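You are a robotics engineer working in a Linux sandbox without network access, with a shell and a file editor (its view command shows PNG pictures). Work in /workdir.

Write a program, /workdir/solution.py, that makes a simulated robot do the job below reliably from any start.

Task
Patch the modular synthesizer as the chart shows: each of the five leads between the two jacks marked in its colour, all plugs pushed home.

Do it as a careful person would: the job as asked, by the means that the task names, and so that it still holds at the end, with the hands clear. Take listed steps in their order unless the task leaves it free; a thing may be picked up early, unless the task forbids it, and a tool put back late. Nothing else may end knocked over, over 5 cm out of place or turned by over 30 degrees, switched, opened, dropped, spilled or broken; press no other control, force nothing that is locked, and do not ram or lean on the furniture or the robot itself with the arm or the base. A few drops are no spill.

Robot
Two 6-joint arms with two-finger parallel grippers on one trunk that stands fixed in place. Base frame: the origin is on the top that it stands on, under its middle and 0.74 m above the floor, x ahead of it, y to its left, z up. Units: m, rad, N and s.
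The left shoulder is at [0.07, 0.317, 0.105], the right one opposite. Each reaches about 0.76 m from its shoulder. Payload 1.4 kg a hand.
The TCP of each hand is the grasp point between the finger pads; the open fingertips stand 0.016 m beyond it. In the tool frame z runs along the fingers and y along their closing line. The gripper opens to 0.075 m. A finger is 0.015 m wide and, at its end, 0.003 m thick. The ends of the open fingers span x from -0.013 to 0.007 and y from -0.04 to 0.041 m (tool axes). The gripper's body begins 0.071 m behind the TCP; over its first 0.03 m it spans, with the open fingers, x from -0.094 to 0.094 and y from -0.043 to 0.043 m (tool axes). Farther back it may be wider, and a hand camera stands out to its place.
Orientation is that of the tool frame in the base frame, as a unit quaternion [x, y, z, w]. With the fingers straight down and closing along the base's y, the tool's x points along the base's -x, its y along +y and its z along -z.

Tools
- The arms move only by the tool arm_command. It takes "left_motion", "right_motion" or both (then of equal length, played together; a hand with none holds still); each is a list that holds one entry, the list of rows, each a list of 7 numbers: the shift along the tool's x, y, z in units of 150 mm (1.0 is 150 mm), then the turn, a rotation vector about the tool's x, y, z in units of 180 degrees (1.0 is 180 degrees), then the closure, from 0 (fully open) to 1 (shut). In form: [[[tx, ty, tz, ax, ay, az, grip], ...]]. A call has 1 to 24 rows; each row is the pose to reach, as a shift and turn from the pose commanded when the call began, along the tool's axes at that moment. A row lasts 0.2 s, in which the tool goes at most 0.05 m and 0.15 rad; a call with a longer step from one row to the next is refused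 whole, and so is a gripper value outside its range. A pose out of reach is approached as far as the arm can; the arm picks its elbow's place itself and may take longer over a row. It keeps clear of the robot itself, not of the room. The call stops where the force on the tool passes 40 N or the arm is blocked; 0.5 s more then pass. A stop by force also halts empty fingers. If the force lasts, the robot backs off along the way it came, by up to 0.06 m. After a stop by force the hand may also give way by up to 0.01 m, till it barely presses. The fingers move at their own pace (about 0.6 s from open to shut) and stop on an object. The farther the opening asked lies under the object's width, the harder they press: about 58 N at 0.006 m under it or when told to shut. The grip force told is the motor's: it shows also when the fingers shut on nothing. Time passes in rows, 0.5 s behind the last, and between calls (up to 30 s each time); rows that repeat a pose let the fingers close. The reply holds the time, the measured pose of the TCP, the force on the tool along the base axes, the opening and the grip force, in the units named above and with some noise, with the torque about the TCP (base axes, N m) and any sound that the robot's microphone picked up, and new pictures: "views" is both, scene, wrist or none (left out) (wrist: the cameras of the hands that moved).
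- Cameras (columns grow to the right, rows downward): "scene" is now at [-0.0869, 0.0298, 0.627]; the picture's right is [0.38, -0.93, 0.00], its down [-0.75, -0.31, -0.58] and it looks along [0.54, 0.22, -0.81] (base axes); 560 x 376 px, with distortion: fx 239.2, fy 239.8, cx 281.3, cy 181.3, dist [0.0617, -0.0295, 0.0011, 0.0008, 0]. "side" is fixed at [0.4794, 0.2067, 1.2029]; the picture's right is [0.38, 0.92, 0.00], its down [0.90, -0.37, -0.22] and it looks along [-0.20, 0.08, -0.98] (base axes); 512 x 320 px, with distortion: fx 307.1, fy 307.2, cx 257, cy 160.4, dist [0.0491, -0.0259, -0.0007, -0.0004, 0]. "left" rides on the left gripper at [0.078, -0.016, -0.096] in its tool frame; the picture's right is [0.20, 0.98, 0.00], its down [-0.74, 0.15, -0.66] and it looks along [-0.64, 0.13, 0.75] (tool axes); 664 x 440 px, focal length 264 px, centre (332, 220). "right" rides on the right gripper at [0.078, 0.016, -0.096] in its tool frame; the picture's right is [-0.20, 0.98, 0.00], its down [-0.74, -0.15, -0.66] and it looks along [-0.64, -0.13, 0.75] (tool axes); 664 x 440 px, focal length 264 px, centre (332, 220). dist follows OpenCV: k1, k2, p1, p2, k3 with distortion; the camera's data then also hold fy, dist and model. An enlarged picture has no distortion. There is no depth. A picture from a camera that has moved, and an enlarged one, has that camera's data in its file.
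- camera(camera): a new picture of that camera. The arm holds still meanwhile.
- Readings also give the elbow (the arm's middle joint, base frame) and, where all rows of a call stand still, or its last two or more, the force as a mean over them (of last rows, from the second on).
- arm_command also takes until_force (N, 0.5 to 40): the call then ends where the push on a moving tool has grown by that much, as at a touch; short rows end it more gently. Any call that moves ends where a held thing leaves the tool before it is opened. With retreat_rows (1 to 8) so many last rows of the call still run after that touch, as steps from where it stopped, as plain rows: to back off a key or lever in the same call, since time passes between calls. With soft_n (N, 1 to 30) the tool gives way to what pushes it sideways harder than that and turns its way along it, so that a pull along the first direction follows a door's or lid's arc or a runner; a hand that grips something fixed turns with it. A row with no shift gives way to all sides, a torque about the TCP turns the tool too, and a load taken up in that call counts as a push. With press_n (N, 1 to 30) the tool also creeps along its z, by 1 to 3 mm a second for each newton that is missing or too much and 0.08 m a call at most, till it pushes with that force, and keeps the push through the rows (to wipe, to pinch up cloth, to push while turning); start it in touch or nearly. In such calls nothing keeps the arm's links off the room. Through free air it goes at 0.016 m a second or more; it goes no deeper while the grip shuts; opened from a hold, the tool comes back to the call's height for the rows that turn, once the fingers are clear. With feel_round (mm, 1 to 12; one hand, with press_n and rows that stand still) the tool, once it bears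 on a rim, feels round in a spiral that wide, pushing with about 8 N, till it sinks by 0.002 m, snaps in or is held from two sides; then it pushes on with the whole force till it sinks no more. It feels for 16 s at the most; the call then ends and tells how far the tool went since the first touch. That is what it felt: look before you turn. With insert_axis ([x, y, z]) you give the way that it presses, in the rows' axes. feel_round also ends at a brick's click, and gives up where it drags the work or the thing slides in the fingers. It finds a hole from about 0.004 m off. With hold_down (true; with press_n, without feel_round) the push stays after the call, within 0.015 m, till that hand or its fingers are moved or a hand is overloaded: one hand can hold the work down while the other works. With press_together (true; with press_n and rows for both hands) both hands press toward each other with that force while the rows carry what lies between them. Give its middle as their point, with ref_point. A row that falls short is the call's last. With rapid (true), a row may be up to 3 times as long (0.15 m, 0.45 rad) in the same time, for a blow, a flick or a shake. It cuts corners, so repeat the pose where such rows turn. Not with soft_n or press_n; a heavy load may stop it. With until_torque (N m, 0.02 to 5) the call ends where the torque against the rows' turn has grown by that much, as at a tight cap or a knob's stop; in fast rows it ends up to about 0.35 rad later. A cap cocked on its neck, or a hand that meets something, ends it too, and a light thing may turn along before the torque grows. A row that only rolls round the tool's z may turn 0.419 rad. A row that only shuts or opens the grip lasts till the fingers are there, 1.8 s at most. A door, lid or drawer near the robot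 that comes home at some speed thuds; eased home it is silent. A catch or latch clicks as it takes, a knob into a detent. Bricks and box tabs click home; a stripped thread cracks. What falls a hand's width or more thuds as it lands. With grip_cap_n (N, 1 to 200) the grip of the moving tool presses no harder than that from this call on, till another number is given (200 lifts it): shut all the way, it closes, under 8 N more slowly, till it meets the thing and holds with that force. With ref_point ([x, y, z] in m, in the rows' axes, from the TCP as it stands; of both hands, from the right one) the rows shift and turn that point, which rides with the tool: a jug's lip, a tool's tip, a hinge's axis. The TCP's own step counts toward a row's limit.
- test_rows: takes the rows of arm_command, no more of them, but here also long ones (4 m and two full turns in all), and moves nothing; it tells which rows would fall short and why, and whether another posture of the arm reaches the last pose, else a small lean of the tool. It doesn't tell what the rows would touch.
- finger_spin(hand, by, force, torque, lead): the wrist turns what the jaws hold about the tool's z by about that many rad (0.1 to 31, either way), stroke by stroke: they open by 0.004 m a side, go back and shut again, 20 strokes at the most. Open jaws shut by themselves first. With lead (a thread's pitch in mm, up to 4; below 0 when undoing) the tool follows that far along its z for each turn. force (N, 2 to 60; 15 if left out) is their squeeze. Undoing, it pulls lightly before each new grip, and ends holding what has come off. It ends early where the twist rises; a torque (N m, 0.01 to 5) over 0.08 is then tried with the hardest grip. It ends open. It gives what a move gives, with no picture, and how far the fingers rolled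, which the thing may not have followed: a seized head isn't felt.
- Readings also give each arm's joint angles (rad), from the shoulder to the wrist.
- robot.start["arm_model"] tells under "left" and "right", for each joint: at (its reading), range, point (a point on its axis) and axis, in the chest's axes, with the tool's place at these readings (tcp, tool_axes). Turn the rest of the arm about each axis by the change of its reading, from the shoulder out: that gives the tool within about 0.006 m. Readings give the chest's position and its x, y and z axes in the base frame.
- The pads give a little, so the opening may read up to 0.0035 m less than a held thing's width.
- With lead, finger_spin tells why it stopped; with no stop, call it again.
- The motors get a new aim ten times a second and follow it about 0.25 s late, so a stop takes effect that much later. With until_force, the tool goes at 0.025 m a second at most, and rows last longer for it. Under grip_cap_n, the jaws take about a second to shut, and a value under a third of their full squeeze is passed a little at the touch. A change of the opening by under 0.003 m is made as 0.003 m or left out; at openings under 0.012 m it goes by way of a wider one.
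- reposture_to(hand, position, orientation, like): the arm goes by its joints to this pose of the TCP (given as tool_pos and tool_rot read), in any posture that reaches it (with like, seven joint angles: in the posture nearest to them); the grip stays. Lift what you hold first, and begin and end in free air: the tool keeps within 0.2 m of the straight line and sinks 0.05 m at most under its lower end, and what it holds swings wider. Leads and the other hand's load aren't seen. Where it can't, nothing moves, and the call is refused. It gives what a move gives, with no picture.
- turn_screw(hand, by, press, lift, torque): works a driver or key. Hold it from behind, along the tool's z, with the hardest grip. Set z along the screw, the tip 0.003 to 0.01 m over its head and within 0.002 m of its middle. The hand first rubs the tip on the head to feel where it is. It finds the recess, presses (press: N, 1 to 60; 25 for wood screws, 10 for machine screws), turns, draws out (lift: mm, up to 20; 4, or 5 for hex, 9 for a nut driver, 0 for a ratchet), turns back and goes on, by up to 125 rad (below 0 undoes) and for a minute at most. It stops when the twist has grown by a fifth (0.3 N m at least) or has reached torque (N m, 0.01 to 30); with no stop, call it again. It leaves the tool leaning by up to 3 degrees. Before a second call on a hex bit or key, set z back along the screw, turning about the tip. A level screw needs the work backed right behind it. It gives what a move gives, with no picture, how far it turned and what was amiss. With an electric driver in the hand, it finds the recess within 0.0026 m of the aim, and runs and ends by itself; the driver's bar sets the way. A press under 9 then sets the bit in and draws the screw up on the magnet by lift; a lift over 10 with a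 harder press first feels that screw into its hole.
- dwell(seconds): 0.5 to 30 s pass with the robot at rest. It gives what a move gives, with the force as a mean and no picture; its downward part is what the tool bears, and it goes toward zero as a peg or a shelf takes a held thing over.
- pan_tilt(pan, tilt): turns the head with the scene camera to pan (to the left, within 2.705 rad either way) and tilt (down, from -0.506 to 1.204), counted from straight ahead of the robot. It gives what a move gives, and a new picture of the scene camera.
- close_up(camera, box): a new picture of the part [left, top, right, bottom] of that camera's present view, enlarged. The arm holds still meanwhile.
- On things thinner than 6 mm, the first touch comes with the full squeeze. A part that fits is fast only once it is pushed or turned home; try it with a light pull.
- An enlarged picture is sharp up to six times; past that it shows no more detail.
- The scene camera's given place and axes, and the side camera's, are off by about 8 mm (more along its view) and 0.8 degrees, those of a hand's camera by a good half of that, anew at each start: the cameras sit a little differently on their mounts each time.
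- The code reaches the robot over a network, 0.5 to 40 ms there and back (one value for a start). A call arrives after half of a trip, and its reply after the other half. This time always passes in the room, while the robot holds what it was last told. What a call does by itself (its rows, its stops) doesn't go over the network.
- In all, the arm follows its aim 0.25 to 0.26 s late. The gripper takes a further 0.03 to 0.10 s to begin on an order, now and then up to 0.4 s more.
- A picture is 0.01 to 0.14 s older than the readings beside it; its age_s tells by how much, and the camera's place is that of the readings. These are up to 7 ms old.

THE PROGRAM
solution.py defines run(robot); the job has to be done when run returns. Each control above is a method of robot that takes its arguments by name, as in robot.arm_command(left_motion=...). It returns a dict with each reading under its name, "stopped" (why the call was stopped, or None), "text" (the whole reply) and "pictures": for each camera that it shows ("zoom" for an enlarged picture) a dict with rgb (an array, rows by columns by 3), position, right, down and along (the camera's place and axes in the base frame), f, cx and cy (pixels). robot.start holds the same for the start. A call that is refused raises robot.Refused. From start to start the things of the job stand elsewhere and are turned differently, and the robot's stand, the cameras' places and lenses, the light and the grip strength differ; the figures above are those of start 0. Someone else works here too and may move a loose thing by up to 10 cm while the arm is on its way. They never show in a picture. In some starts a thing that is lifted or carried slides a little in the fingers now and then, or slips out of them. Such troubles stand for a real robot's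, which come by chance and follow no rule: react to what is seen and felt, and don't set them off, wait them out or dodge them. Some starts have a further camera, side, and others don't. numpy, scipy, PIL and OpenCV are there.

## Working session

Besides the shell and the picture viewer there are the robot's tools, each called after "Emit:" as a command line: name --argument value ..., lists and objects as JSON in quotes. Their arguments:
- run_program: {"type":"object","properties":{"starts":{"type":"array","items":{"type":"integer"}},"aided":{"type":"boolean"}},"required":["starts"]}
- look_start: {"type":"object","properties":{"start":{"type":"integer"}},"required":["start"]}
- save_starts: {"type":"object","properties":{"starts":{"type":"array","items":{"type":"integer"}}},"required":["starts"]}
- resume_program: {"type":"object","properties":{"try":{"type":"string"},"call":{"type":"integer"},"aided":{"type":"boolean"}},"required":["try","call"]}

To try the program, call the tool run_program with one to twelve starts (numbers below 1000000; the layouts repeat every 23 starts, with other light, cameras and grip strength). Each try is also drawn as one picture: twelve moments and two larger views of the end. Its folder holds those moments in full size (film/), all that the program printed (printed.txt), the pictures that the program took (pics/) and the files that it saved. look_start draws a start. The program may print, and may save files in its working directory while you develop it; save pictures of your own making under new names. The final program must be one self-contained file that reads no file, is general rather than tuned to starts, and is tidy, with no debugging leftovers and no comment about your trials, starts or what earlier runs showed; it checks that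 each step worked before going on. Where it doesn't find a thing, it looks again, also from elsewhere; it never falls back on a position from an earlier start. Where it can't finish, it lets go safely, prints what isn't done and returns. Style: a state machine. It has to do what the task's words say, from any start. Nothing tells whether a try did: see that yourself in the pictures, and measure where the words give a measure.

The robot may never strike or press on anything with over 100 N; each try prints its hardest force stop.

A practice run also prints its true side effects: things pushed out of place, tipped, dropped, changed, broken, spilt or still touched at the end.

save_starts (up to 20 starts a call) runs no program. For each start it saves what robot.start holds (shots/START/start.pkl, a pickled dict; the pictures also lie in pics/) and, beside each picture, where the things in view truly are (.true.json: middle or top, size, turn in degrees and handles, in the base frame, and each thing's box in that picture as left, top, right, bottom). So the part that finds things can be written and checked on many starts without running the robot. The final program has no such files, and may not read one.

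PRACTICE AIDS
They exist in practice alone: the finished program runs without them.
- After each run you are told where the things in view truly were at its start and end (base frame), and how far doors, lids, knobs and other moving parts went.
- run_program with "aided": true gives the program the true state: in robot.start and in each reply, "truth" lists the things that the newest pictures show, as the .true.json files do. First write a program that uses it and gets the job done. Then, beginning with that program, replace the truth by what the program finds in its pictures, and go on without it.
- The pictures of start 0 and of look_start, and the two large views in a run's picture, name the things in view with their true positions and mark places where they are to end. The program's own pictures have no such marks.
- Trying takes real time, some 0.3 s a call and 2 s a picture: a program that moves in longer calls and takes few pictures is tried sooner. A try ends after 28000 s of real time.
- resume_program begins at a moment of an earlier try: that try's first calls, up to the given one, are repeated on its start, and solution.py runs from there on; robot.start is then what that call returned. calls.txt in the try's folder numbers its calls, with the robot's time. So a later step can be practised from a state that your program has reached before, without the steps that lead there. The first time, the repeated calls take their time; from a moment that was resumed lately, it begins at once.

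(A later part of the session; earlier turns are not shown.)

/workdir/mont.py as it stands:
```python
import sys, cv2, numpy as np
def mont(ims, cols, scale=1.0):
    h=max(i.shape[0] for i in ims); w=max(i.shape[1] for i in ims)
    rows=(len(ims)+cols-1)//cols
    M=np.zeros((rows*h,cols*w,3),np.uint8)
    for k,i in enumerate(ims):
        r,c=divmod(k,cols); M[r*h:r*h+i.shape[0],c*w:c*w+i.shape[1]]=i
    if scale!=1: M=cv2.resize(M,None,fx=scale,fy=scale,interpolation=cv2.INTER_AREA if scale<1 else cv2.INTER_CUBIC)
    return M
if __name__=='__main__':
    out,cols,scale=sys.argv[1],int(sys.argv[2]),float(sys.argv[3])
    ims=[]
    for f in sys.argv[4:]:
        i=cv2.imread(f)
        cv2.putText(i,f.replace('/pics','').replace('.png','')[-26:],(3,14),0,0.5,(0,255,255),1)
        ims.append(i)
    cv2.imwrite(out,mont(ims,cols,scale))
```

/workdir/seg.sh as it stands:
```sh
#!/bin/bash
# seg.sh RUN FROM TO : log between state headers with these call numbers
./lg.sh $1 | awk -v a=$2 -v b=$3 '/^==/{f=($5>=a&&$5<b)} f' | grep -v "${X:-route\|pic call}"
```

View /workdir/runs/027_start5/film.png

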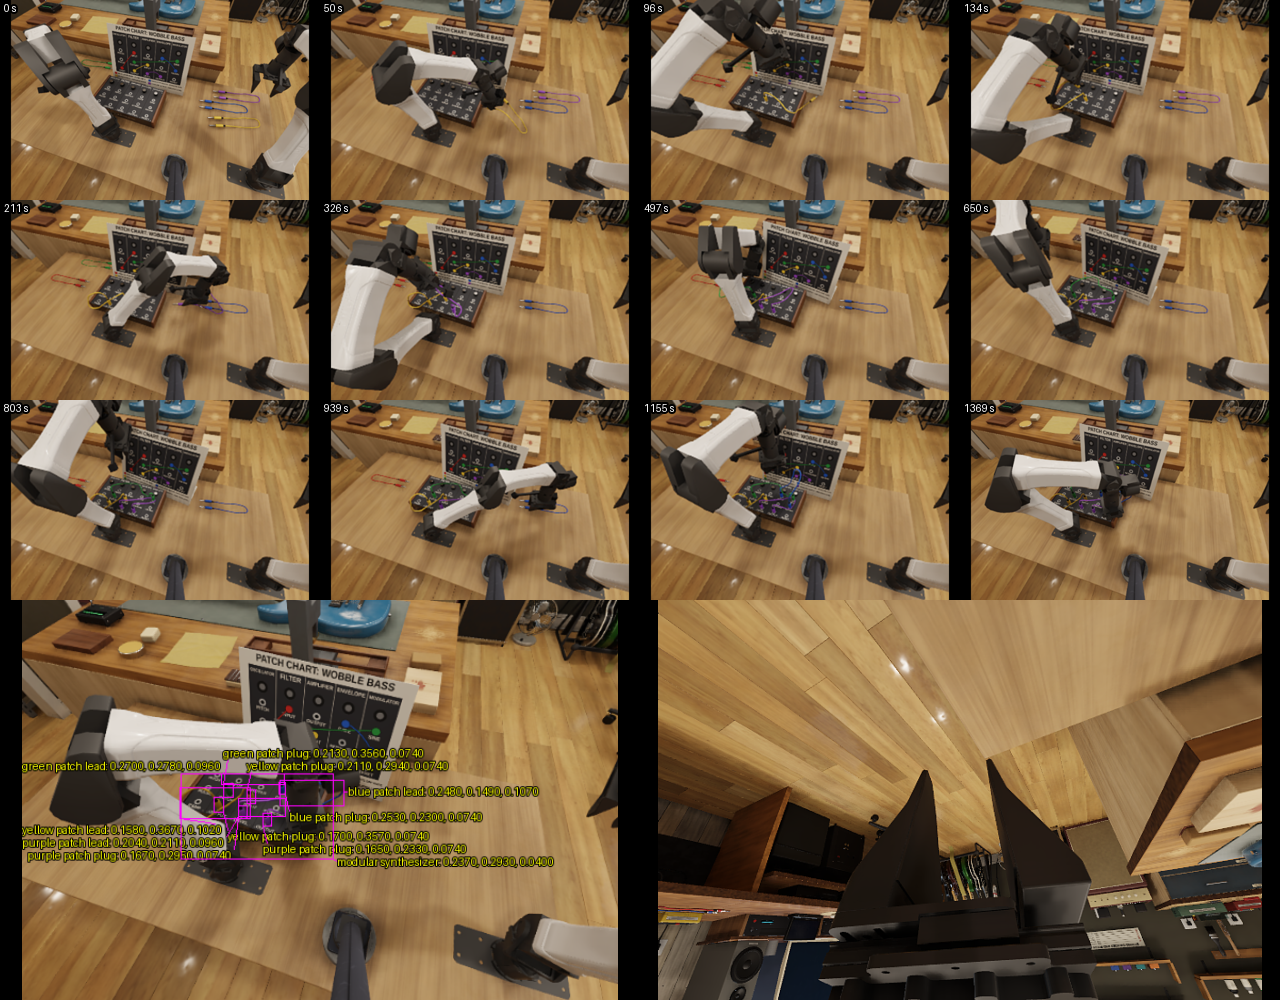

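```bash
cd /workdir; ls -l --time-style=full-iso runs/027_start5 | awk '{print $7,$9}' | sort | sed -n '1,3p;$p'; cat lg.sh; X="route" ./seg.sh 027_start5 604 730 | cut -c1-230
```

```text
 
00:00:00.000000000 calls.txt
00:00:00.000000000 film.png
02:33:50.050905982 film
#!/bin/bash
# lg.sh [run] : compact log
d=${1:-$(ls -dt runs/* | head -1)}; [ -d "$d" ] || d=runs/$d
sed -E 's/  +/ /g; s/\[ /[/g; s/ \]/]/g; s/([ \[-])0\./\1./g; s/ F \[[^]]*\]//; s/array\(//g; s/ ax\[[^]]*\]//g' $d/log.txt | tr -d "'" | cut -c1-${W:-150}
== take_aim green call 604 t589
 pic call 605 close_up left (g, [.253, .176, .123], 5) (g, [.213, .356, .074], 0)
 held green [.0049 .0004 .0169] dir7 pitch6 s0.97 tip [.0103 .0012 .064]
 pic call 606 camera left (g, [.253, .176, .123], 5) (g, [.213, .356, .074], 0)
 panel [.2104 .2845 .0608] [-1.4 -1.5 -1.5] 5
== align green call 606 t589
 l t590.4 p [.249 .16 .141] z [. -.13 -.99] f89 err [.7 .1 -1.2] o .0124 57.5
 l t591.1 p [.248 .158 .138] z [.01 -.13 -.99] f89 err [-.4 .2 -1.4] o .0124 57.0
 l t591.8 p [.249 .158 .135] z [.01 -.14 -.99] f89 err [-.5 .4 -1.7] o .0124 56.6
 pic call 610 camera left (g, [.251, .169, .108], 3) (g, [.213, .356, .074], 0)
 panel [.2101 .2844 .0608] [-1.4 -1.4 -1.4] 4
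 tip [. .3 5.2] tilt [.1 .] k1.000
== enter green call 610 t592
 l t593.7 p [.249 .157 .121] z [.01 -.15 -.99] f89 err [-1. -.8 1.5] o .0124 56.6
 tip [-.1 -1.9 -8.9] tilt [.2 -.5] k1.000
 l t595.2 p [.248 .156 .113] z [. -.15 -.99] f89 err [4.4 -1.8 9.8] o .0124 57.0
 l t596.5 p [.249 .156 .114] z [.01 -.15 -.99] f89 err [-.6 -.9 -.3] o .0124 56.8
 pic call 614 camera left (g, [.251, .167, .087], 2) (g, [.213, .356, .074], 0)
 panel [.2096 .2846 .0609] [-1.4 -1.5 -1.4] 3
 tip [-.3 -1.8 -16.2] tilt [-.2 -.4] k1.000
== check green call 614 t596
 l t597.6 p [.248 .157 .113] z [.01 -.14 -.99] f89 err [-1. -.4 -.9] o .0265 .1
 pic call 616 camera left (g, [.251, .169, .087], 1) (g, [.213, .356, .074], 0)
 panel [.2095 .2844 .0609] [-1.4 -1.6 -1.5] 3
 standing (4, 0) rise .0120 s0.96
== regrip green call 616 t598
 l t598.6 p [.25 .157 .111] z [.02 -.13 -.99] f89 err [.6 -.9 -1.2] o .0265 .1
 l t599.3 p [.249 .158 .111] z [.02 -.13 -.99] f89 err [1. -.8 -1.6] o .0265 .1
 l t600.6 p [.248 .158 .111] z [.02 -.13 -.99] f89 err [.1 -.8 -1.9] o .0124 57.5
== press green call 620 t601
 l t602.2 p [.247 .157 .108] z [.02 -.13 -.99] f89 err [6.2 -1.5 13.] o .0124 56.7
 l t603.4 p [.248 .157 .104] z [.02 -.12 -.99] f89 err [10.7 -2.3 17.6] o .0124 57.0
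 l t604.1 p [.248 .157 .1] z [.02 -.12 -.99] f89 err [10.8 -2.2 17.6] o .0124 56.9
 l t604.9 p [.248 .157 .1] z [.02 -.13 -.99] f89 err [11. -2.3 20.5] o .0124 56.5
 l t606.0 p [.247 .157 .099] z [.01 -.13 -.99] f89 err [15. -3.2 26.9] o .0124 57.0
 l t607.1 p [.245 .158 .095] z [. -.12 -.99] f89 err [17.9 -3.8 30.5] o .0124 56.7
 l t608.2 p [.245 .158 .094] z [. -.12 -.99] f89 err [22.8 -5. 39.8] o .0124 57.5
 l t609.2 p [.245 .158 .094] z [. -.12 -.99] f89 err [26.7 -5.9 43.8] o .0124 57.0
 l t612.9 p [.248 .157 .101] z [.02 -.13 -.99] f89 err [1.3 -1.1 -2.2] o .0124 57.7
== check green call 629 t613
 l t613.8 p [.248 .158 .101] z [.02 -.13 -.99] f89 err [1.6 -.6 -2.2] o .0265 .0
 pic call 631 camera left (g, [.25, .168, .077], 1) (g, [.213, .356, .074], 0)
 panel [.2085 .2852 .061] [-1.4 -1.5 -1.3] 3
 standing (4, 0) rise .0028 s0.98
== regrip green call 631 t614
 l t614.9 p [.247 .158 .102] z [.02 -.12 -.99] f89 err [.5 -.4 -2.7] o .0265 .1
 l t615.6 p [.248 .158 .103] z [.03 -.13 -.99] f88 err [.4 -1. -2.1] o .0265 .1
 l t616.9 p [.248 .158 .104] z [.03 -.14 -.99] f88 err [.7 -.6 -1.9] o .0124 57.3
== press green call 635 t617
 l t618.4 p [.248 .157 .102] z [.02 -.14 -.99] f89 err [7.1 -2.2 14.7] o .0124 57.5
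 l t619.7 p [.247 .157 .102] z [.02 -.14 -.99] f88 err [11.4 -3.2 21.2] o .0124 56.8
 l t620.8 p [.247 .157 .102] z [.02 -.14 -.99] f88 err [15.4 -4. 27.5] o .0124 56.9
 l t621.9 p [.246 .158 .097] z [.01 -.13 -.99] f88 err [19.6 -4.7 29.8] o .0124 57.0
 l t622.7 p [.246 .158 .096] z [. -.13 -.99] f88 err [19.3 -4.2 32.1] o .0124 56.9
 l t623.8 p [.245 .158 .096] z [. -.13 -.99] f88 err [24.2 -5.7 39.8] o .0124 57.1
 l t624.7 p [.245 .158 .095] z [-. -.13 -.99] f88 err [28.9 -7.5 45.1] o .0124 56.6
HITCH row 1 : the force on the tool passed its limit at 40 N (the readings are from after the stop); the commanded pose is now the measured one
== recover green call 643 t626
 l t627.2 p [.248 .158 .104] z [.03 -.13 -.99] f88 err [.2 . .5] o .0335 .1
== lift_clear green call 644 t627
 l T t627.9 p [.246 .158 .114] z [. -.13 -.99] f88 err [-1.4 -.1 -10.] o .0335 .1
 l T t628.6 p [.245 .158 .134] z [. -.12 -.99] f88 err [-2.3 .1 -10.4] o .0335 .1
 l T t629.4 p [.247 .158 .154] z [. -.13 -.99] f88 err [-1. . -10.1] o .0335 .0
 l T t630.1 p [.247 .158 .174] z [. -.13 -.99] f88 err [-.6 -.2 -9.8] o .0335 .0
 l T t630.8 p [.247 .158 .194] z [.07 -.19 -.98] f88 err [-.6 -.2 -10.1] o .0335 .0
 pic call 650 close_up scene (g, [.25, .168, .079], 1) (g, [.213, .356, .074], 0)
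== choose_lead green call 650 t631
== inspect green call 650 t631
 r T t631.6 p [.273 -.357 .22] z [.33 -.09 -.94] f165 err [.2 -. .] o .0335 .0
 l T t632.6 p [.249 .155 .215] z [.14 -.25 -.96] f87 err [.3 -1.1 -10.1] o .0335 .1
 l T t633.4 p [.249 .156 .238] z [.2 -.31 -.93] f86 err [.2 -.8 -9.7] o .0335 .1
 l T t634.1 p [.249 .158 .26] z [.26 -.36 -.9] f85 err [1.7 -.3 -10.4] o .0335 .1
 l T t635.1 p [.272 .178 .257] z [.3 -.31 -.9] f95 err [1.6 -1.8 -10.] o .0335 .0
 l T t635.9 p [.282 .19 .255] z [.32 -.28 -.91] f100 err [1.3 -1.3 -10.] o .0335 .0
 l T t636.6 p [.291 .202 .253] z [.33 -.26 -.91] f105 err [.7 -1.7 -10.4] o .0335 .1
 l T t637.3 p [.3 .216 .252] z [.35 -.23 -.91] f111 err [.5 -1.5 -9.6] o .0335 .0
 l T t638.0 p [.308 .23 .25] z [.35 -.2 -.91] f117 err [.4 -2. -10.] o .0335 .1
 l T t638.8 p [.316 .246 .247] z [.36 -.17 -.92] f122 err [1. -1.7 -10.6] o .0335 .0
 l T t639.5 p [.322 .261 .245] z [.37 -.14 -.92] f127 err [.5 -1.9 -10.4] o .0335 .2
 l T t640.2 p [.328 .278 .243] z [.38 -.11 -.92] f132 err [.7 -1.6 -10.4] o .0335 .1
 l T t640.9 p [.332 .295 .241] z [.38 -.08 -.92] f138 err [.4 -1.8 -10.4] o .0335 .0
 l T t641.7 p [.336 .311 .238] z [.38 -.05 -.92] f143 err [.8 -2.7 -10.7] o .0335 .1
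 l T t642.4 p [.338 .33 .236] z [.37 -.03 -.93] f149 err [1. -1.8 -10.6] o .0335 .1
 l T t643.1 p [.339 .347 .234] z [.38 .01 -.93] f154 err [.8 -2.7 -10.1] o .0335 .0
 l T t643.9 p [.34 .366 .231] z [.37 .03 -.93] f159 err [1.5 -2.4 -11.1] o .0335 .0
 l T t644.6 p [.338 .385 .229] z [.36 .06 -.93] f165 err [1.2 -2.6 -10.8] o .0335 .1
 l T t645.3 p [.336 .404 .228] z [.36 .09 -.93] f170 err [1.6 -1.8 -9.5] o .0335 .0
 l T t646.0 p [.332 .423 .225] z [.34 .11 -.93] f175 err [1.6 -1.6 -9.4] o .0335 .0
 l T t646.9 p [.326 .442 .222] z [.33 .13 -.94] f-178 err [1.7 -1.9 -9.4] o .0335 .0
 l T t647.6 p [.319 .46 .22] z [.32 .16 -.94] f-173 err [1. -1.6 -9.2] o .0335 .1
 l T t648.3 p [.312 .478 .218] z [.3 .18 -.94] f-168 err [1.7 -2.2 -8.2] o .0335 .1
 l T t649.0 p [.303 .496 .214] z [.28 .2 -.94] f-162 err [1.4 -2. -9.] o .0335 .0
 l T t649.8 p [.292 .512 .212] z [.26 .21 -.94] f-157 err [1.6 -3.5 -8.5] o .0335 .1
 l T t650.5 p [.28 .53 .209] z [.24 .23 -.94] f-152 err [.9 -2.9 -8.4] o .0335 .1
 l T t652.6 p [.145 .636 .186] z [.06 .3 -.95] f-109 err [1.3 -2.3 -4.7] o .0335 .0
 l T t653.8 p [.08 .658 .179] z [-.01 .3 -.95] f-93 err [2.1 -1.9 -1.4] o .0335 .1
 pic call 679 close_up scene (g, [.25, .168, .079], 1) (g, [.213, .356, .074], 0)
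 panel [.212 .2858 .0593] [-.5 .2 -2.5] 9 {(0, 0): 1.0, (0, 1): .56, (0, 2): 1.0, (1, 0): 1.0, (2, 0): 1.0, (3, 0): 1.0, (3, 1): .81, (4, 1): 1.0, (4,
 standing (1, 2) rise .0013 s0.78
 standing (2, 1) rise .0012 s0.52
 standing (2, 2) rise .0009 s0.89
 standing (3, 2) rise .0012 s0.87
 standing (1, 1) rise .0008 s0.94
 standing (4, 0) rise .0055 s0.85
 standing (3, 0) rise -.0000 s0.00
 standing (4, 1) rise .0000 s0.00
 standing (0, 2) rise .0000 s0.00
 standing (1, 0) rise .0000 s0.00
== choose_lead green call 679 t654
== revisit green call 679 t654
 l T t657.1 p [.078 .587 .269] z [. .45 -.89] f-93 err [3.5 -.4 -2.6] o .0245 .0
 l T t659.2 p [.191 .526 .265] z [.19 .4 -.9] f-116 err [2.6 -1. -5.5] o .0245 .0
 l T t660.8 p [.253 .467 .263] z [.32 .32 -.89] f-133 err [2.8 -.8 -8.1] o .0245 .0
 l T t661.5 p [.262 .454 .263] z [.33 .29 -.9] f-136 err [2.4 -.6 -8.4] o .0245 .1
 l T t662.2 p [.271 .439 .263] z [.36 .27 -.89] f-139 err [2.9 -1.3 -8.] o .0245 .0
 l T t663.0 p [.279 .424 .262] z [.37 .25 -.89] f-142 err [2.9 -1. -9.5] o .0245 .1
 l T t663.7 p [.285 .409 .262] z [.39 .22 -.89] f-146 err [2.1 -1.3 -9.6] o .0245 .1
 l T t664.4 p [.291 .394 .261] z [.4 .2 -.89] f-149 err [2.5 -.5 -9.8] o .0245 .1
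 l T t665.1 p [.295 .378 .261] z [.42 .17 -.89] f-152 err [1.9 -.9 -9.9] o .0245 .1
 l T t665.9 p [.299 .362 .261] z [.43 .14 -.89] f-155 err [2.6 -.4 -10.] o .0245 .1
 l T t666.6 p [.302 .346 .262] z [.44 .11 -.89] f-158 err [3.7 -.9 -9.6] o .0245 .1
 l T t667.3 p [.302 .33 .261] z [.45 .08 -.89] f-161 err [2.5 -.9 -9.7] o .0245 .1
 l T t668.0 p [.303 .313 .26] z [.45 .05 -.89] f-165 err [2.6 -1.5 -10.7] o .0245 .0
 l T t668.8 p [.302 .297 .26] z [.46 .01 -.89] f-168 err [2.3 -1.3 -11.] o .0245 .1
 l T t669.5 p [.3 .281 .26] z [.46 -.01 -.89] f-171 err [2.4 -1.4 -10.4] o .0245 .2
 l T t670.2 p [.297 .267 .261] z [.46 -.05 -.89] f-174 err [2.6 -.6 -9.6] o .0245 .1
 l T t671.0 p [.293 .251 .26] z [.46 -.08 -.89] f-178 err [2.6 -1.4 -10.6] o .0245 .0
 l T t671.8 p [.288 .236 .26] z [.45 -.11 -.89] f178 err [2.4 -.9 -10.4] o .0245 .1
 l T t672.5 p [.282 .222 .26] z [.45 -.14 -.88] f175 err [2.7 -1.2 -10.3] o .0245 .1
 l T t673.2 p [.276 .207 .26] z [.44 -.17 -.88] f172 err [2.8 -1.9 -10.5] o .0245 .2
 l T t674.0 p [.269 .195 .26] z [.43 -.2 -.88] f169 err [3.4 -.5 -10.7] o .0245 .1
 l T t674.7 p [.26 .181 .26] z [.41 -.23 -.88] f165 err [3.4 -1.5 -10.3] o .0245 .1
 l T t675.7 p [.251 .17 .26] z [.4 -.26 -.88] f162 err [3.6 -.8 -9.8] o .0245 .0
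 l T t676.5 p [.252 .168 .24] z [.32 -.21 -.92] f161 err [1.7 -.4 -9.3] o .0245 .1
 l T t677.3 p [.252 .167 .22] z [.24 -.16 -.96] f161 err [1.7 -1.2 -9.3] o .0245 .1
 l T t678.0 p [.251 .168 .2] z [.15 -.11 -.98] f160 err [.9 -1.5 -9.1] o .0245 .1
 l T t678.8 p [.247 .17 .182] z [.06 -.05 -1.] f160 err [-.1 -.1 -9.4] o .0245 .1
 l t679.8 p [.245 .171 .153] z [-.02 .01 -1.] f160 err [-2.5 .7 -8.] o .0245 .1
 pic call 708 camera left (g, [.25, .168, .079], 1) (g, [.213, .356, .074], 0)
 panel [.2117 .2871 .0601] [-1.1 -1.3 -1.4] 5
 l t681.2 p [.247 .169 .129] z [.01 -.01 -1.] f160 err [-4.1 5.1 -7.2] o .0245 .4
== check green call 709 t681
 l t682.0 p [.247 .169 .129] z [.01 -.01 -1.] f160 err [-3.9 4.9 -7.3] o .0245 .1
 pic call 711 camera left (g, [.25, .168, .079], 0) (g, [.213, .356, .074], 0)
 panel [.2118 .2857 .0595] [-1.6 -1.4 -1.6] 5
 standing (4, 0) rise .0050 s0.97
== regrip green call 711 t682
 l t683.9 p [.248 .162 .106] z [.04 -.03 -1.] f160 err [-4.4 4.1 -5.2] o .0245 .3
 l t684.6 p [.248 .162 .104] z [.03 -.03 -1.] f160 err [-4.9 3.2 -4.7] o .0245 .9
 l t685.9 p [.248 .163 .104] z [.03 -.03 -1.] f160 err [-5.2 4. -4.8] o .0126 56.5
== press green call 715 t686
 l t687.5 p [.248 .163 .102] z [.02 -.03 -1.] f160 err [-5.9 2.5 10.5] o .0126 56.5
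 l t688.2 p [.248 .163 .102] z [.02 -.03 -1.] f160 err [-5.7 2.7 13.7] o .0126 57.1
 l t689.3 p [.247 .163 .1] z [.02 -.02 -1.] f160 err [-6.6 1.2 20.3] o .0126 57.3
 l t690.4 p [.247 .164 .097] z [.01 -.02 -1.] f160 err [-7.3 .4 25.2] o .0126 56.9
 l t691.6 p [.246 .163 .096] z [.01 -.01 -1.] f160 err [-7.4 -1.5 33.5] o .0126 56.9
HITCH row 2 : the force on the tool passed its limit at 40 N (the readings are from after the stop); the commanded pose is now the measured one
== recover green call 721 t693
 l t694.0 p [.246 .164 .104] z [.02 -.02 -1.] f160 err [-1. 1.4 1.2] o .0326 .1
== lift_clear green call 722 t694
 l T t694.8 p [.245 .164 .114] z [.01 -.01 -1.] f160 err [-2. .8 -8.6] o .0326 .1
 l T t695.5 p [.245 .164 .134] z [.01 -.01 -1.] f160 err [-1.4 .7 -8.8] o .0326 .0
 l T t696.2 p [.245 .163 .155] z [.01 -.01 -1.] f159 err [-1.5 .4 -7.] o .0326 .2
 l T t696.9 p [.247 .162 .174] z [.05 -.04 -1.] f160 err [-.2 -.7 -8.7] o .0326 .0
 l T t697.7 p [.245 .163 .194] z [.13 -.09 -.99] f160 err [-1.4 -.1 -8.1] o .0326 .2
 pic call 728 close_up scene (g, [.25, .168, .077], 1) (g, [.213, .356, .074], 0)
== choose_lead green call 728 t698
== inspect green call 728 t698
 r T t698.4 p [.273 -.357 .22] z [.33 -.09 -.94] f164 err [.3 -. .3] o .0335 .1
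 l T t699.5 p [.248 .161 .216] z [.22 -.15 -.96] f160 err [-1. -.4 -8.] o .0326 .0
 l T t700.3 p [.248 .161 .238] z [.31 -.21 -.93] f161 err [-.3 -.1 -8.3] o .0326 .1
 l T t701.0 p [.248 .162 .261] z [.38 -.26 -.89] f162 err [.7 -.9 -8.8] o .0326 .1
 l T t701.9 p [.27 .184 .258] z [.41 -.2 -.89] f168 err [-.8 -1. -8.2] o .0326 .0
 l T t702.7 p [.282 .197 .257] z [.42 -.17 -.89] f171 err [-.4 -.9 -8.] o .0326 .0
 l T t703.4 p [.292 .211 .255] z [.42 -.14 -.9] f174 err [-.7 -.9 -8.] o .0326 .1
 l T t704.1 p [.301 .225 .253] z [.43 -.11 -.9] f177 err [-1. -1.4 -8.2] o .0326 .1
 l T t704.9 p [.31 .242 .251] z [.43 -.08 -.9] f-178 err [-1.3 -.7 -8.] o .0326 .0
 l T t705.6 p [.318 .258 .25] z [.43 -.05 -.9] f-175 err [-.8 -1.1 -7.3] o .0326 .0
 l T t706.3 p [.324 .275 .248] z [.42 -.02 -.91] f-172 err [-.8 -1. -7.1] o .0326 .0
 l T t707.0 p [.328 .293 .246] z [.42 .01 -.91] f-168 err [-2.2 -.6 -7.1] o .0326 .1
 l T t707.8 p [.332 .311 .243] z [.41 .04 -.91] f-165 err [-2.3 -1.4 -7.7] o .0326 .0
 l T t708.5 p [.336 .33 .242] z [.4 .06 -.91] f-162 err [-1.2 -1.2 -6.2] o .0326 .0
 l T t709.2 p [.337 .349 .239] z [.39 .09 -.91] f-159 err [-1.3 -1.8 -6.2] o .0326 .0
 l T t709.9 p [.336 .368 .237] z [.39 .11 -.91] f-156 err [-1.6 -1.7 -5.6] o .0326 .2
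 l T t710.7 p [.335 .388 .234] z [.37 .14 -.92] f-152 err [-1.3 -1.6 -6.1] o .0326 .2
 l T t711.4 p [.332 .408 .232] z [.36 .16 -.92] f-149 err [-1.7 -2. -6.] o .0326 .0
 l T t712.1 p [.329 .428 .23] z [.34 .18 -.92] f-146 err [-.7 -1.7 -5.1] o .0326 .1
 l T t712.9 p [.323 .448 .226] z [.32 .2 -.93] f-142 err [-.9 -1.3 -5.5] o .0326 .0
 l T t713.6 p [.314 .467 .225] z [.3 .22 -.93] f-139 err [-2.2 -1.9 -4.5] o .0326 .1
 l T t714.3 p [.305 .487 .221] z [.28 .24 -.93] f-136 err [-2.2 -1.5 -4.6] o .0326 .0
 l T t715.0 p [.296 .505 .22] z [.26 .25 -.93] f-132 err [-1.8 -2.1 -3.2] o .0326 .0
 l T t715.8 p [.284 .524 .216] z [.24 .27 -.93] f-129 err [-1.6 -1.9 -3.6] o .0326 .0
 l T t716.6 p [.271 .54 .214] z [.22 .28 -.93] f-126 err [-1.6 -2.5 -2.4] o .0326 .1
 l T t717.3 p [.257 .558 .211] z [.2 .29 -.94] f-122 err [-1.2 -2.1 -2.5] o .0326 .0
 l T t719.5 p [.099 .651 .185] z [.02 .3 -.95] f-96 err [-2.6 -2.7 .6] o .0326 .0
 l T t720.2 p [.077 .656 .182] z [. .3 -.95] f-92 err [-1.6 -3.1 1.8] o .0326 .0
 pic call 757 close_up scene (g, [.25, .168, .077], 1) (g, [.213, .356, .074], 0)
 panel [.2119 .2858 .0594] [-.5 .2 -2.5] 9 {(0, 0): 1.0, (0, 1): .56, (0, 2): 1.0, (1, 0): 1.0, (2, 0): 1.0, (3, 0): 1.0, (3, 1): .83, (4, 1): 1.0, (4
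 standing (1, 2) rise .0011 s0.79
 standing (2, 1) rise .0010 s0.50
 standing (2, 2) rise .0009 s0.90
 standing (3, 2) rise .0012 s0.87
 standing (1, 1) rise .0008 s0.92
 standing (4, 0) rise .0037 s0.83
 standing (3, 0) rise -.0000 s0.00
 standing (4, 1) rise -.0000 s0.00
 standing (0, 2) rise -.0000 s0.00
 standing (1, 0) rise .0000 s0.00
```

```bash
cd /workdir; cat src/e_arm.py
```

```text
# ------------------------------------------------------------------ the arms

FULL_OPENING = 0.075
# The joints' stiffness in N m/rad, and by what share the links bend beyond what the joints read.
JOINT_STIFFNESS, UNREAD_FLEX = np.array([80.0, 80.0, 80.0, 10.0, 10.0, 10.0]), 0.3
# The spheres (x, y, z, radius) round the left hand that the robot keeps off its own arm.
GUARD_SPHERES = np.array([(0.0744, -0.0194, -0.1431, 0.0572), (-0.029, 0.0, -0.0484, 0.0859)])


class Hitch(Exception):
    """A step did not work out."""


class Snag(Hitch):
    """Something holds back the hand of the arm that is given."""


class Kinematics:
    """Closed-form kinematics of one arm, from the model that the robot gives."""

    def __init__(self, start, side):
        model, used = start["arm_model"][side], [0, 1, 3, 4, 5, 6]
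        chest = Pose(start["chest position"], np.transpose(start["chest axes"]))
        self.level = np.array([0, 0, np.pi / 2, 0, np.pi / 2, 0])
        self.range = np.array(model["range"])[used]
        chain, points, axes = chest, [], []
        for k, angle in zip(used, self.level):
            point, axis = np.array(model["point"][k]), unit(model["axis"][k])
            points.append(chain.out(point))
            axes.append(chain.R @ axis)
            R = exp_rot(axis * (angle - model["at"][k]))
            chain = chain * Pose(point - R @ point, R)
        tool = chain * Pose(model["tcp"], Rotation.from_matrix(np.transpose(model["tool_axes"])).as_matrix())
        wrist = np.array([points[4][0], points[4][1], points[5][2]])
        self.base, self.wrist, self.tool_R = points[0] * [1, 1, 0], tool.into(wrist), tool.R
        self.shoulder = (points[1] - self.base)[[0, 2]]
        self.upper, self.fore = (points[2] - points[1])[[0, 2]], (points[3] - points[2])[[0, 2]]
        self.link = wrist[0] - points[3][0]
        self.signs = np.sign([axes[0][2], 1, 1, 1, axes[4][2], axes[5][0]])
        self.guard = GUARD_SPHERES * [1, 1 if side == "left" else -1, 1, 1]

    def outward(self, point):
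        return bearing(np.asarray(point) - self.base)

    def facing(self, pose):
        """The bearing of the hand's camera side, counted without a jump over the wrist's whole range."""
        outward = self.outward(pose.out(self.wrist))
        return outward + (bearing(pose.R[:, 0]) - outward) % (2 * np.pi)

    def radius(self, point):
        return float(np.hypot(*(point - self.base)[:2]))

    def joints(self, pose):
        """The joint angles for a tool pose, limits not applied; None if it is too far."""
        wrist = pose.out(self.wrist) - self.base
        turn = bearing(wrist)
        c, s = np.cos(turn), np.sin(turn)
        R = np.array([[c, s, 0], [-s, c, 0], [0, 0, 1]]) @ pose.R @ self.tool_R.T
        pitch, yaw = np.arctan2(-R[2, 0], R[0, 0]), np.arcsin(np.clip(R[1, 0], -1, 1))
        roll = np.arctan2(-R[1, 2], R[1, 1])
        reach = np.array([np.hypot(*wrist[:2]), wrist[2]]) - self.shoulder \
            - self.link * np.array([np.cos(pitch), -np.sin(pitch)])
        a, b, d = np.hypot(*self.upper), np.hypot(*self.fore), np.hypot(*reach)
        if not abs(a - b) < d < a + b - 0.001:
            return None
        upper = np.arctan2(reach[0], reach[1]) - np.arccos((a * a + d * d - b * b) / (2 * a * d))
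        rest = reach - a * np.array([np.sin(upper), np.cos(upper)])
        fore = np.arctan2(rest[0], rest[1]) - np.arctan2(*self.fore)
        upper -= np.arctan2(*self.upper)
        return self.level + self.signs * [turn, upper, fore - upper, pitch - fore, yaw, roll]

    def links(self, q):
        """The places of shoulder, elbow, the forearm's end and the wrist at these joint angles."""
        turn, *bends = (self.signs * (q - self.level))[:4]
        points = [self.shoulder]
        for (x, z), angle in zip((self.upper, self.fore, (self.link, 0.0)), np.cumsum(bends)):
            c, s = np.cos(angle), np.sin(angle)
            points.append(points[-1] + [c * x + s * z, c * z - s * x])
        return self.base + np.array(points) @ [heading(turn), UP]

    def tool(self, q):
        a = self.signs * (q - self.level)
        R = Rotation.from_euler("ZYZ", [a[0], a[1:4].sum(), a[4]]).as_matrix() @ exp_rot([a[5], 0, 0]) @ self.tool_R
        return Pose(self.links(q)[-1] - R @ self.wrist, R)

    def sweep(self, corners):
        """Poses a few centimetres apart that lead through the corners, by even turns of the joints."""
        joints, path = [self.joints(pose) for pose in corners], []
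        for a, b in zip(joints, joints[1:]):
            n = int(np.abs((b - a) * [3, 3, 3, 2, 2, 1]).max() / 0.2) + 1
            path += [self.tool(a + (b - a) * k / n) for k in range(1, n + 1)]
        return path[:-1] + corners[-1:]

    def slack(self, pose):
        """How far a pose is within reach: rad to a joint's limit, or tenths of a metre to the arm's own body."""
        q = self.joints(pose)
        if q is None:
            return -1.0
        slack = min((q - self.range[:, 0]).min(), (self.range[:, 1] - q).min())
        if slack < -0.2:
            return float(slack)
        centres, (shoulder, elbow) = pose.out(self.guard[:, :3]), self.links(q)[:2]
        gaps = np.minimum(rod_distance(centres, self.base, self.base + 0.075 * UP) - 0.05,
                          rod_distance(centres, shoulder, elbow) - 0.0202) - self.guard[:, 3]
        return float(min(slack, 10 * gaps.min()))

    def eased(self, pose, slack=0.05):
        """The pose, tipped or moved outwards as little as it takes to reach it; None if nothing helps."""
        out = heading(self.outward(pose.out(self.wrist)))
        changes = [(angle, shift) for angle in np.radians(np.arange(0, 61, 3)) for shift in np.arange(0, 0.07, 0.01)]
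        for angle, shift in sorted(changes, key=lambda change: change[0] + 12 * change[1]):
            eased = Pose(pose.p + shift * out, exp_rot(np.cross(out, UP) * angle) @ pose.R)
            if self.slack(eased) > slack:
                return eased
        return None

    def loaded(self, pose, point, force):
        """The command under which the soft joints keep the tool at `pose` while its `point` pushes with `force`."""
        q = self.joints(pose)
        if q is None:
            return pose
        torque = np.array([(self.tool(q + dq).out(point) - pose.out(point)) @ force for dq in 1e-5 * np.eye(6)]) / 1e-5
        return self.tool(q + (1 + UNREAD_FLEX) * torque / JOINT_STIFFNESS)


class Arm:
    """One arm with its hand camera.

    `aim` is the commanded tool pose and `pose` the measured one; `snapped` is set when a plug is heard to snap home.
    """

    def __init__(self, robot, side):
        self.robot, self.side = robot, side
        self.kin = Kinematics(robot.start, side)
        self.absorb(robot.start)
        self.aim, self.jaws, self.snapped = self.pose, FULL_OPENING, False
        pictures = robot.start["pictures"]
        self.lens = View(pictures[side]) if side in pictures else self.look()
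        self.mount = self.pose.inverse() * self.lens.pose

    def absorb(self, reply):
        side = self.side
        self.reply = reply
        self.pose = Pose(reply[side + "_tool_pos"], Rotation.from_quat(reply[side + "_tool_rot"]).as_matrix())
        self.opening = reply[side + "_opening"]

    def motion(self, poses):
        closure = float(np.clip(1 - self.jaws / FULL_OPENING, 0, 1))
        steps = [self.aim.inverse() * pose for pose in poses]
        return {self.side + "_motion": [[[*map(float, s.p / 0.15), *map(float, log_rot(s.R) / np.pi), closure]
                                         for s in steps]]}

    def reaches(self, poses):
        return "fall short" not in self.robot.test_rows(**self.motion(poses))["text"]

    def follow(self, poses, step=0.025, turn=0.1, hold=0, **options):
        """Go through the poses on straight lines, in rows of at most `step` and `turn`."""
        rows, last = [], self.aim
        for pose in poses:
            shift, twist = pose.p - last.p, log_rot(last.R.T @ pose.R)
            n = max(1, int(np.ceil(max(np.linalg.norm(shift) / step, np.linalg.norm(twist) / turn))))
            rows += [Pose(last.p + shift * k / n, last.R @ exp_rot(twist * k / n)) for k in range(1, n + 1)]
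            last = pose
        rows += [last] * hold
        for k in range(0, len(rows), 24):
            self.absorb(self.robot.arm_command(**self.motion(rows[k:k + 24]), **options))
            self.aim, text = rows[k:k + 24][-1], self.reply["text"]
            self.snapped |= "snap" in text
            if "commanded pose is now the measured" in text:
                self.aim = self.pose
                raise Hitch(self.reply["stopped"])
            if "out of reach" in text:
                self.settle()
                break

    def settle(self):
        """Command the pose that the arm has, after a call that left its command somewhere else."""
        reply, side, self.aim = self.reply, self.side, self.pose
        with suppress(self.robot.Refused):
            self.absorb(self.robot.reposture_to(hand=side, position=reply[side + "_tool_pos"],
                                                orientation=reply[side + "_tool_rot"], like=reply[side + "_joint angles"]))

    def go(self, pose, **options):
        self.follow([pose], **options)

    def shift(self, delta, **options):
        self.go(self.aim.shifted(delta), **options)

    def corrected(self, target):
        """The command, moved by what the measured pose lacks of the target."""
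        lag = self.aim.p - self.pose.p
        return Pose(target.p + unit(lag) * min(np.linalg.norm(lag), 0.012), target.R @ self.pose.R.T @ self.aim.R)

    def lag(self, direction, point=np.zeros(3)):
        """How far a point of the tool trails its command."""
        return float((self.aim.out(point) - self.pose.out(point)) @ direction)

    def set_jaws(self, opening, **options):
        self.jaws = opening
        self.go(self.aim, **options)

    def look(self, centre=None, zoom=1.0):
        """A picture of the hand camera, enlarged about a point if one is given."""
        if centre is None:
            reply = self.robot.camera(camera=self.side)
            return View(reply["pictures"][self.side])
        self.lens.pose = self.pose * self.mount
        return enlarge(self.robot, self.side, self.lens, centre, zoom)


def enlarge(robot, camera, lens, centre, zoom):
    half = lens.size / (2.0 * zoom)
    middle = np.clip(lens.project(centre), half, lens.size - half)
    box = [float(v) for v in np.r_[middle - half, middle + half]]
    return View(robot.close_up(camera=camera, box=box)["pictures"]["zoom"])


class Head:
    """The scene camera on its pan and tilt mount."""

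    def __init__(self, robot):
        self.robot = robot
        self.lens = View(robot.start["pictures"]["scene"])

    def look(self, centre, radius):
        """An undistorted picture of what lies within `radius` of a point; turns the head if it has to."""
        sight = np.asarray(centre) - self.lens.pose.p
        half = self.lens.f * radius / np.linalg.norm(sight)
        if not self.lens.inside(self.lens.project(centre), min(1.3 * half, 0.4 * self.lens.size[1])):
            tilt = min(np.arctan2(-sight[2], np.hypot(*sight[:2])), 1.2)
            self.lens = View(self.robot.pan_tilt(pan=bearing(sight), tilt=float(tilt))["pictures"]["scene"])
        return enlarge(self.robot, "scene", self.lens, centre, max(self.lens.size[1] / (2 * half), 1.05))
```

```bash
cd /workdir; cat pic.py; python3 pic.py 2 1.0 027_start5:610,616,631,711
```

```text
# pic.py cols scale RUN:call[,call..] ...  -> v/a.png with the first picture at or after each call
import sys,glob,re,cv2,os
from mont import mont
def table(run):
    calls=[int(m.group(1)) for m in re.finditer(r'pic call (\d+)',open('runs/%s/log.txt'%run).read())]
    files=sorted((f for f in glob.glob('runs/%s/pics/*.png'%run) if not os.path.basename(f).startswith('000')),key=lambda f:int(os.path.basename(f).split('_')[0]))
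    if len(calls)!=len(files): print('mismatch',len(calls),len(files)); files=files[-len(calls):]
    return list(zip(calls,files))
if __name__=='__main__':
    ims=[]
    for a in sys.argv[3:]:
        run,cs=a.split(':'); T=table(run)
        for c in cs.split(','):
            k,f=next((k,f) for k,f in T if k>=int(c)); i=cv2.imread(f); print(k,f)
            cv2.putText(i,'%s c%d'%(run[-7:],k),(3,22),0,0.8,(0,255,255),2); ims.append(i)
    cv2.imwrite('v/a.png',mont(ims,int(sys.argv[1]),float(sys.argv[2])))
610 runs/027_start5/pics/659_left.png
616 runs/027_start5/pics/665_left.png
631 runs/027_start5/pics/680_left.png
711 runs/027_start5/pics/762_left.png
```

View /workdir/v/a.png

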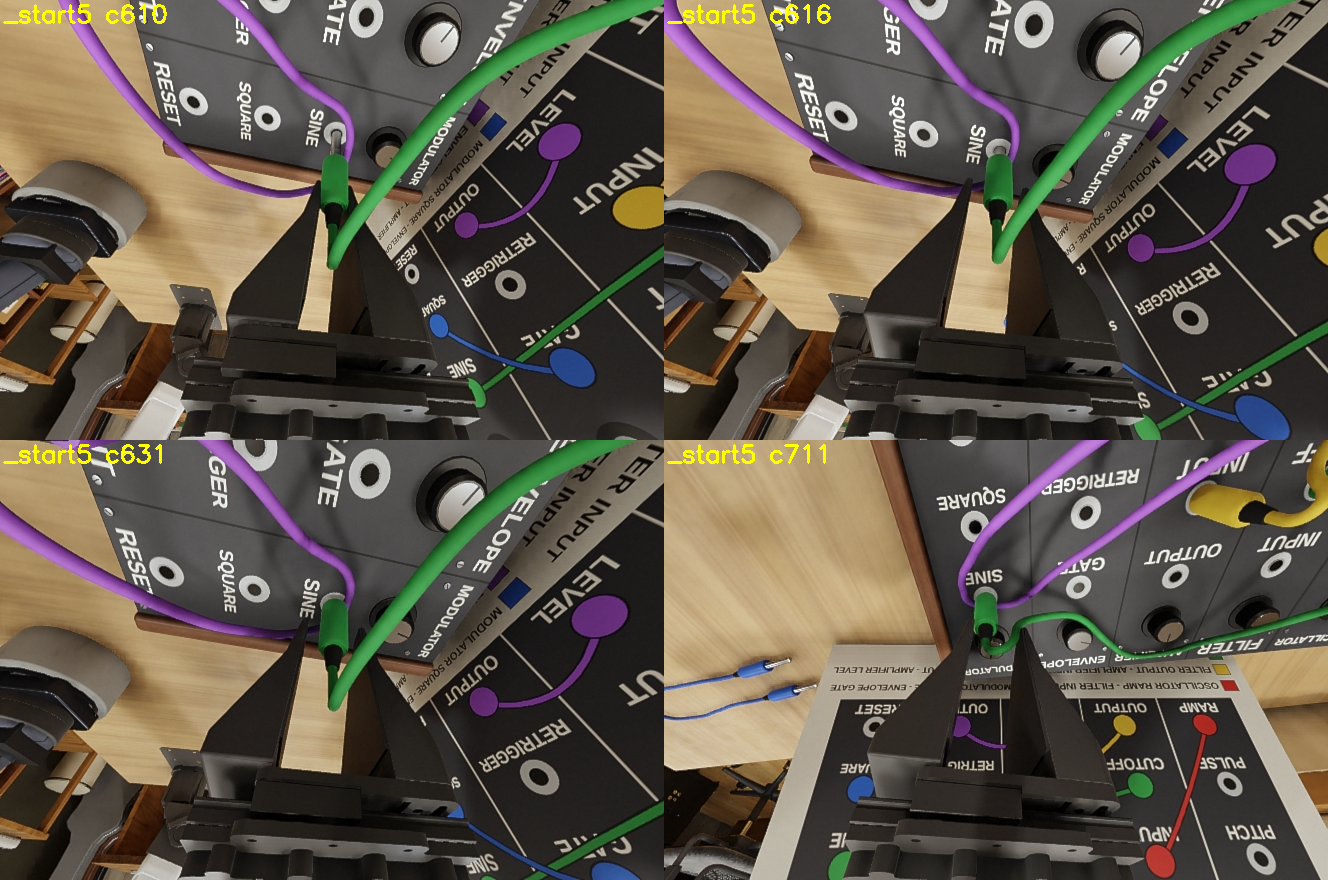

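```bash
cd /workdir; X="route\| T t" ./seg.sh 027_start5 1139 1202 | grep -v " l t" | cut -c1-130; python3 pic.py 2 1.0 027_start5:1141,1151,1166,1181
```

```text
== take_aim blue call 1139 t1082
 pic call 1140 close_up left (b, [.253, .23, .074], 0) (b, [.209, .177, .123], 4)
 held blue [.0048 .0003 .0153] dir5 pitch6 s0.97 tip [.0099 .0008 .0625]
 pic call 1141 camera left (b, [.253, .23, .074], 0) (b, [.209, .177, .123], 4)
 panel [.2088 .2846 .0636] [-1.1 -.9 -1.6] 3
== align blue call 1141 t1082
 pic call 1145 camera left (b, [.253, .23, .074], 0) (b, [.209, .171, .108], 4)
 panel [.2083 .2835 .0636] [-1.2 -1. -1.8] 3
 tip [1.1 1.3 4.5] tilt [-. .2] k1.000
 pic call 1147 camera left (b, [.253, .23, .074], 0) (b, [.208, .17, .109], 3)
 panel [.2076 .283 .0631] [-1.1 -1. -1.7] 3
 tip [1.2 .3 6.5] tilt [.3 -.3] k1.000
 pic call 1149 camera left (b, [.253, .23, .074], 0) (b, [.208, .17, .108], 4)
 panel [.2077 .283 .063] [-1.1 -1. -1.7] 3
 tip [.5 .2 5.4] tilt [-.1 -.] k1.000
== enter blue call 1149 t1086
 tip [-1.4 -1.7 -8.3] tilt [-.1 -.4] k1.000
 pic call 1153 camera left (b, [.253, .23, .074], 0) (b, [.206, .168, .092], 3)
 panel [.2075 .2838 .0633] [-1.2 -1. -1.8] 3
 tip [-1.2 -1.7 -11.6] tilt [-.3 .1] k1.000
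== check blue call 1153 t1091
 pic call 1155 camera left (b, [.253, .23, .074], 0) (b, [.207, .17, .092], 1)
 panel [.2072 .2839 .0636] [-1.2 -1. -1.8] 2
 standing (4, 1) rise .0162 s0.98
== regrip blue call 1155 t1092
== press blue call 1159 t1095
== check blue call 1168 t1107
 pic call 1170 camera left (b, [.253, .23, .074], 0) (b, [.207, .17, .077], 1)
 panel [.2069 .2854 .0638] [-1.2 -1. -1.5] 2
 standing (4, 1) rise .0023 s0.97
== regrip blue call 1170 t1108
== press blue call 1174 t1111
== check blue call 1182 t1123
 pic call 1184 camera left (b, [.253, .23, .074], 0) (b, [.207, .17, .077], 1)
 panel [.2072 .285 .0638] [-1.2 -1. -1.5] 2
 standing (4, 1) rise .0025 s0.99
== regrip blue call 1184 t1124
== press blue call 1188 t1127
HITCH row 2 : the force on the tool passed its limit at 43 N (the readings are from after the stop); the commanded pose is now the
== recover blue call 1195 t1135
== lift_clear blue call 1196 t1136
 pic call 1202 close_up scene (b, [.253, .23, .074], 0) (b, [.207, .17, .078], 1)
1141 runs/027_start5/pics/1201_left.png
1153 runs/027_start5/pics/1213_left.png
1170 runs/027_start5/pics/1231_left.png
1184 runs/027_start5/pics/1245_left.png
```

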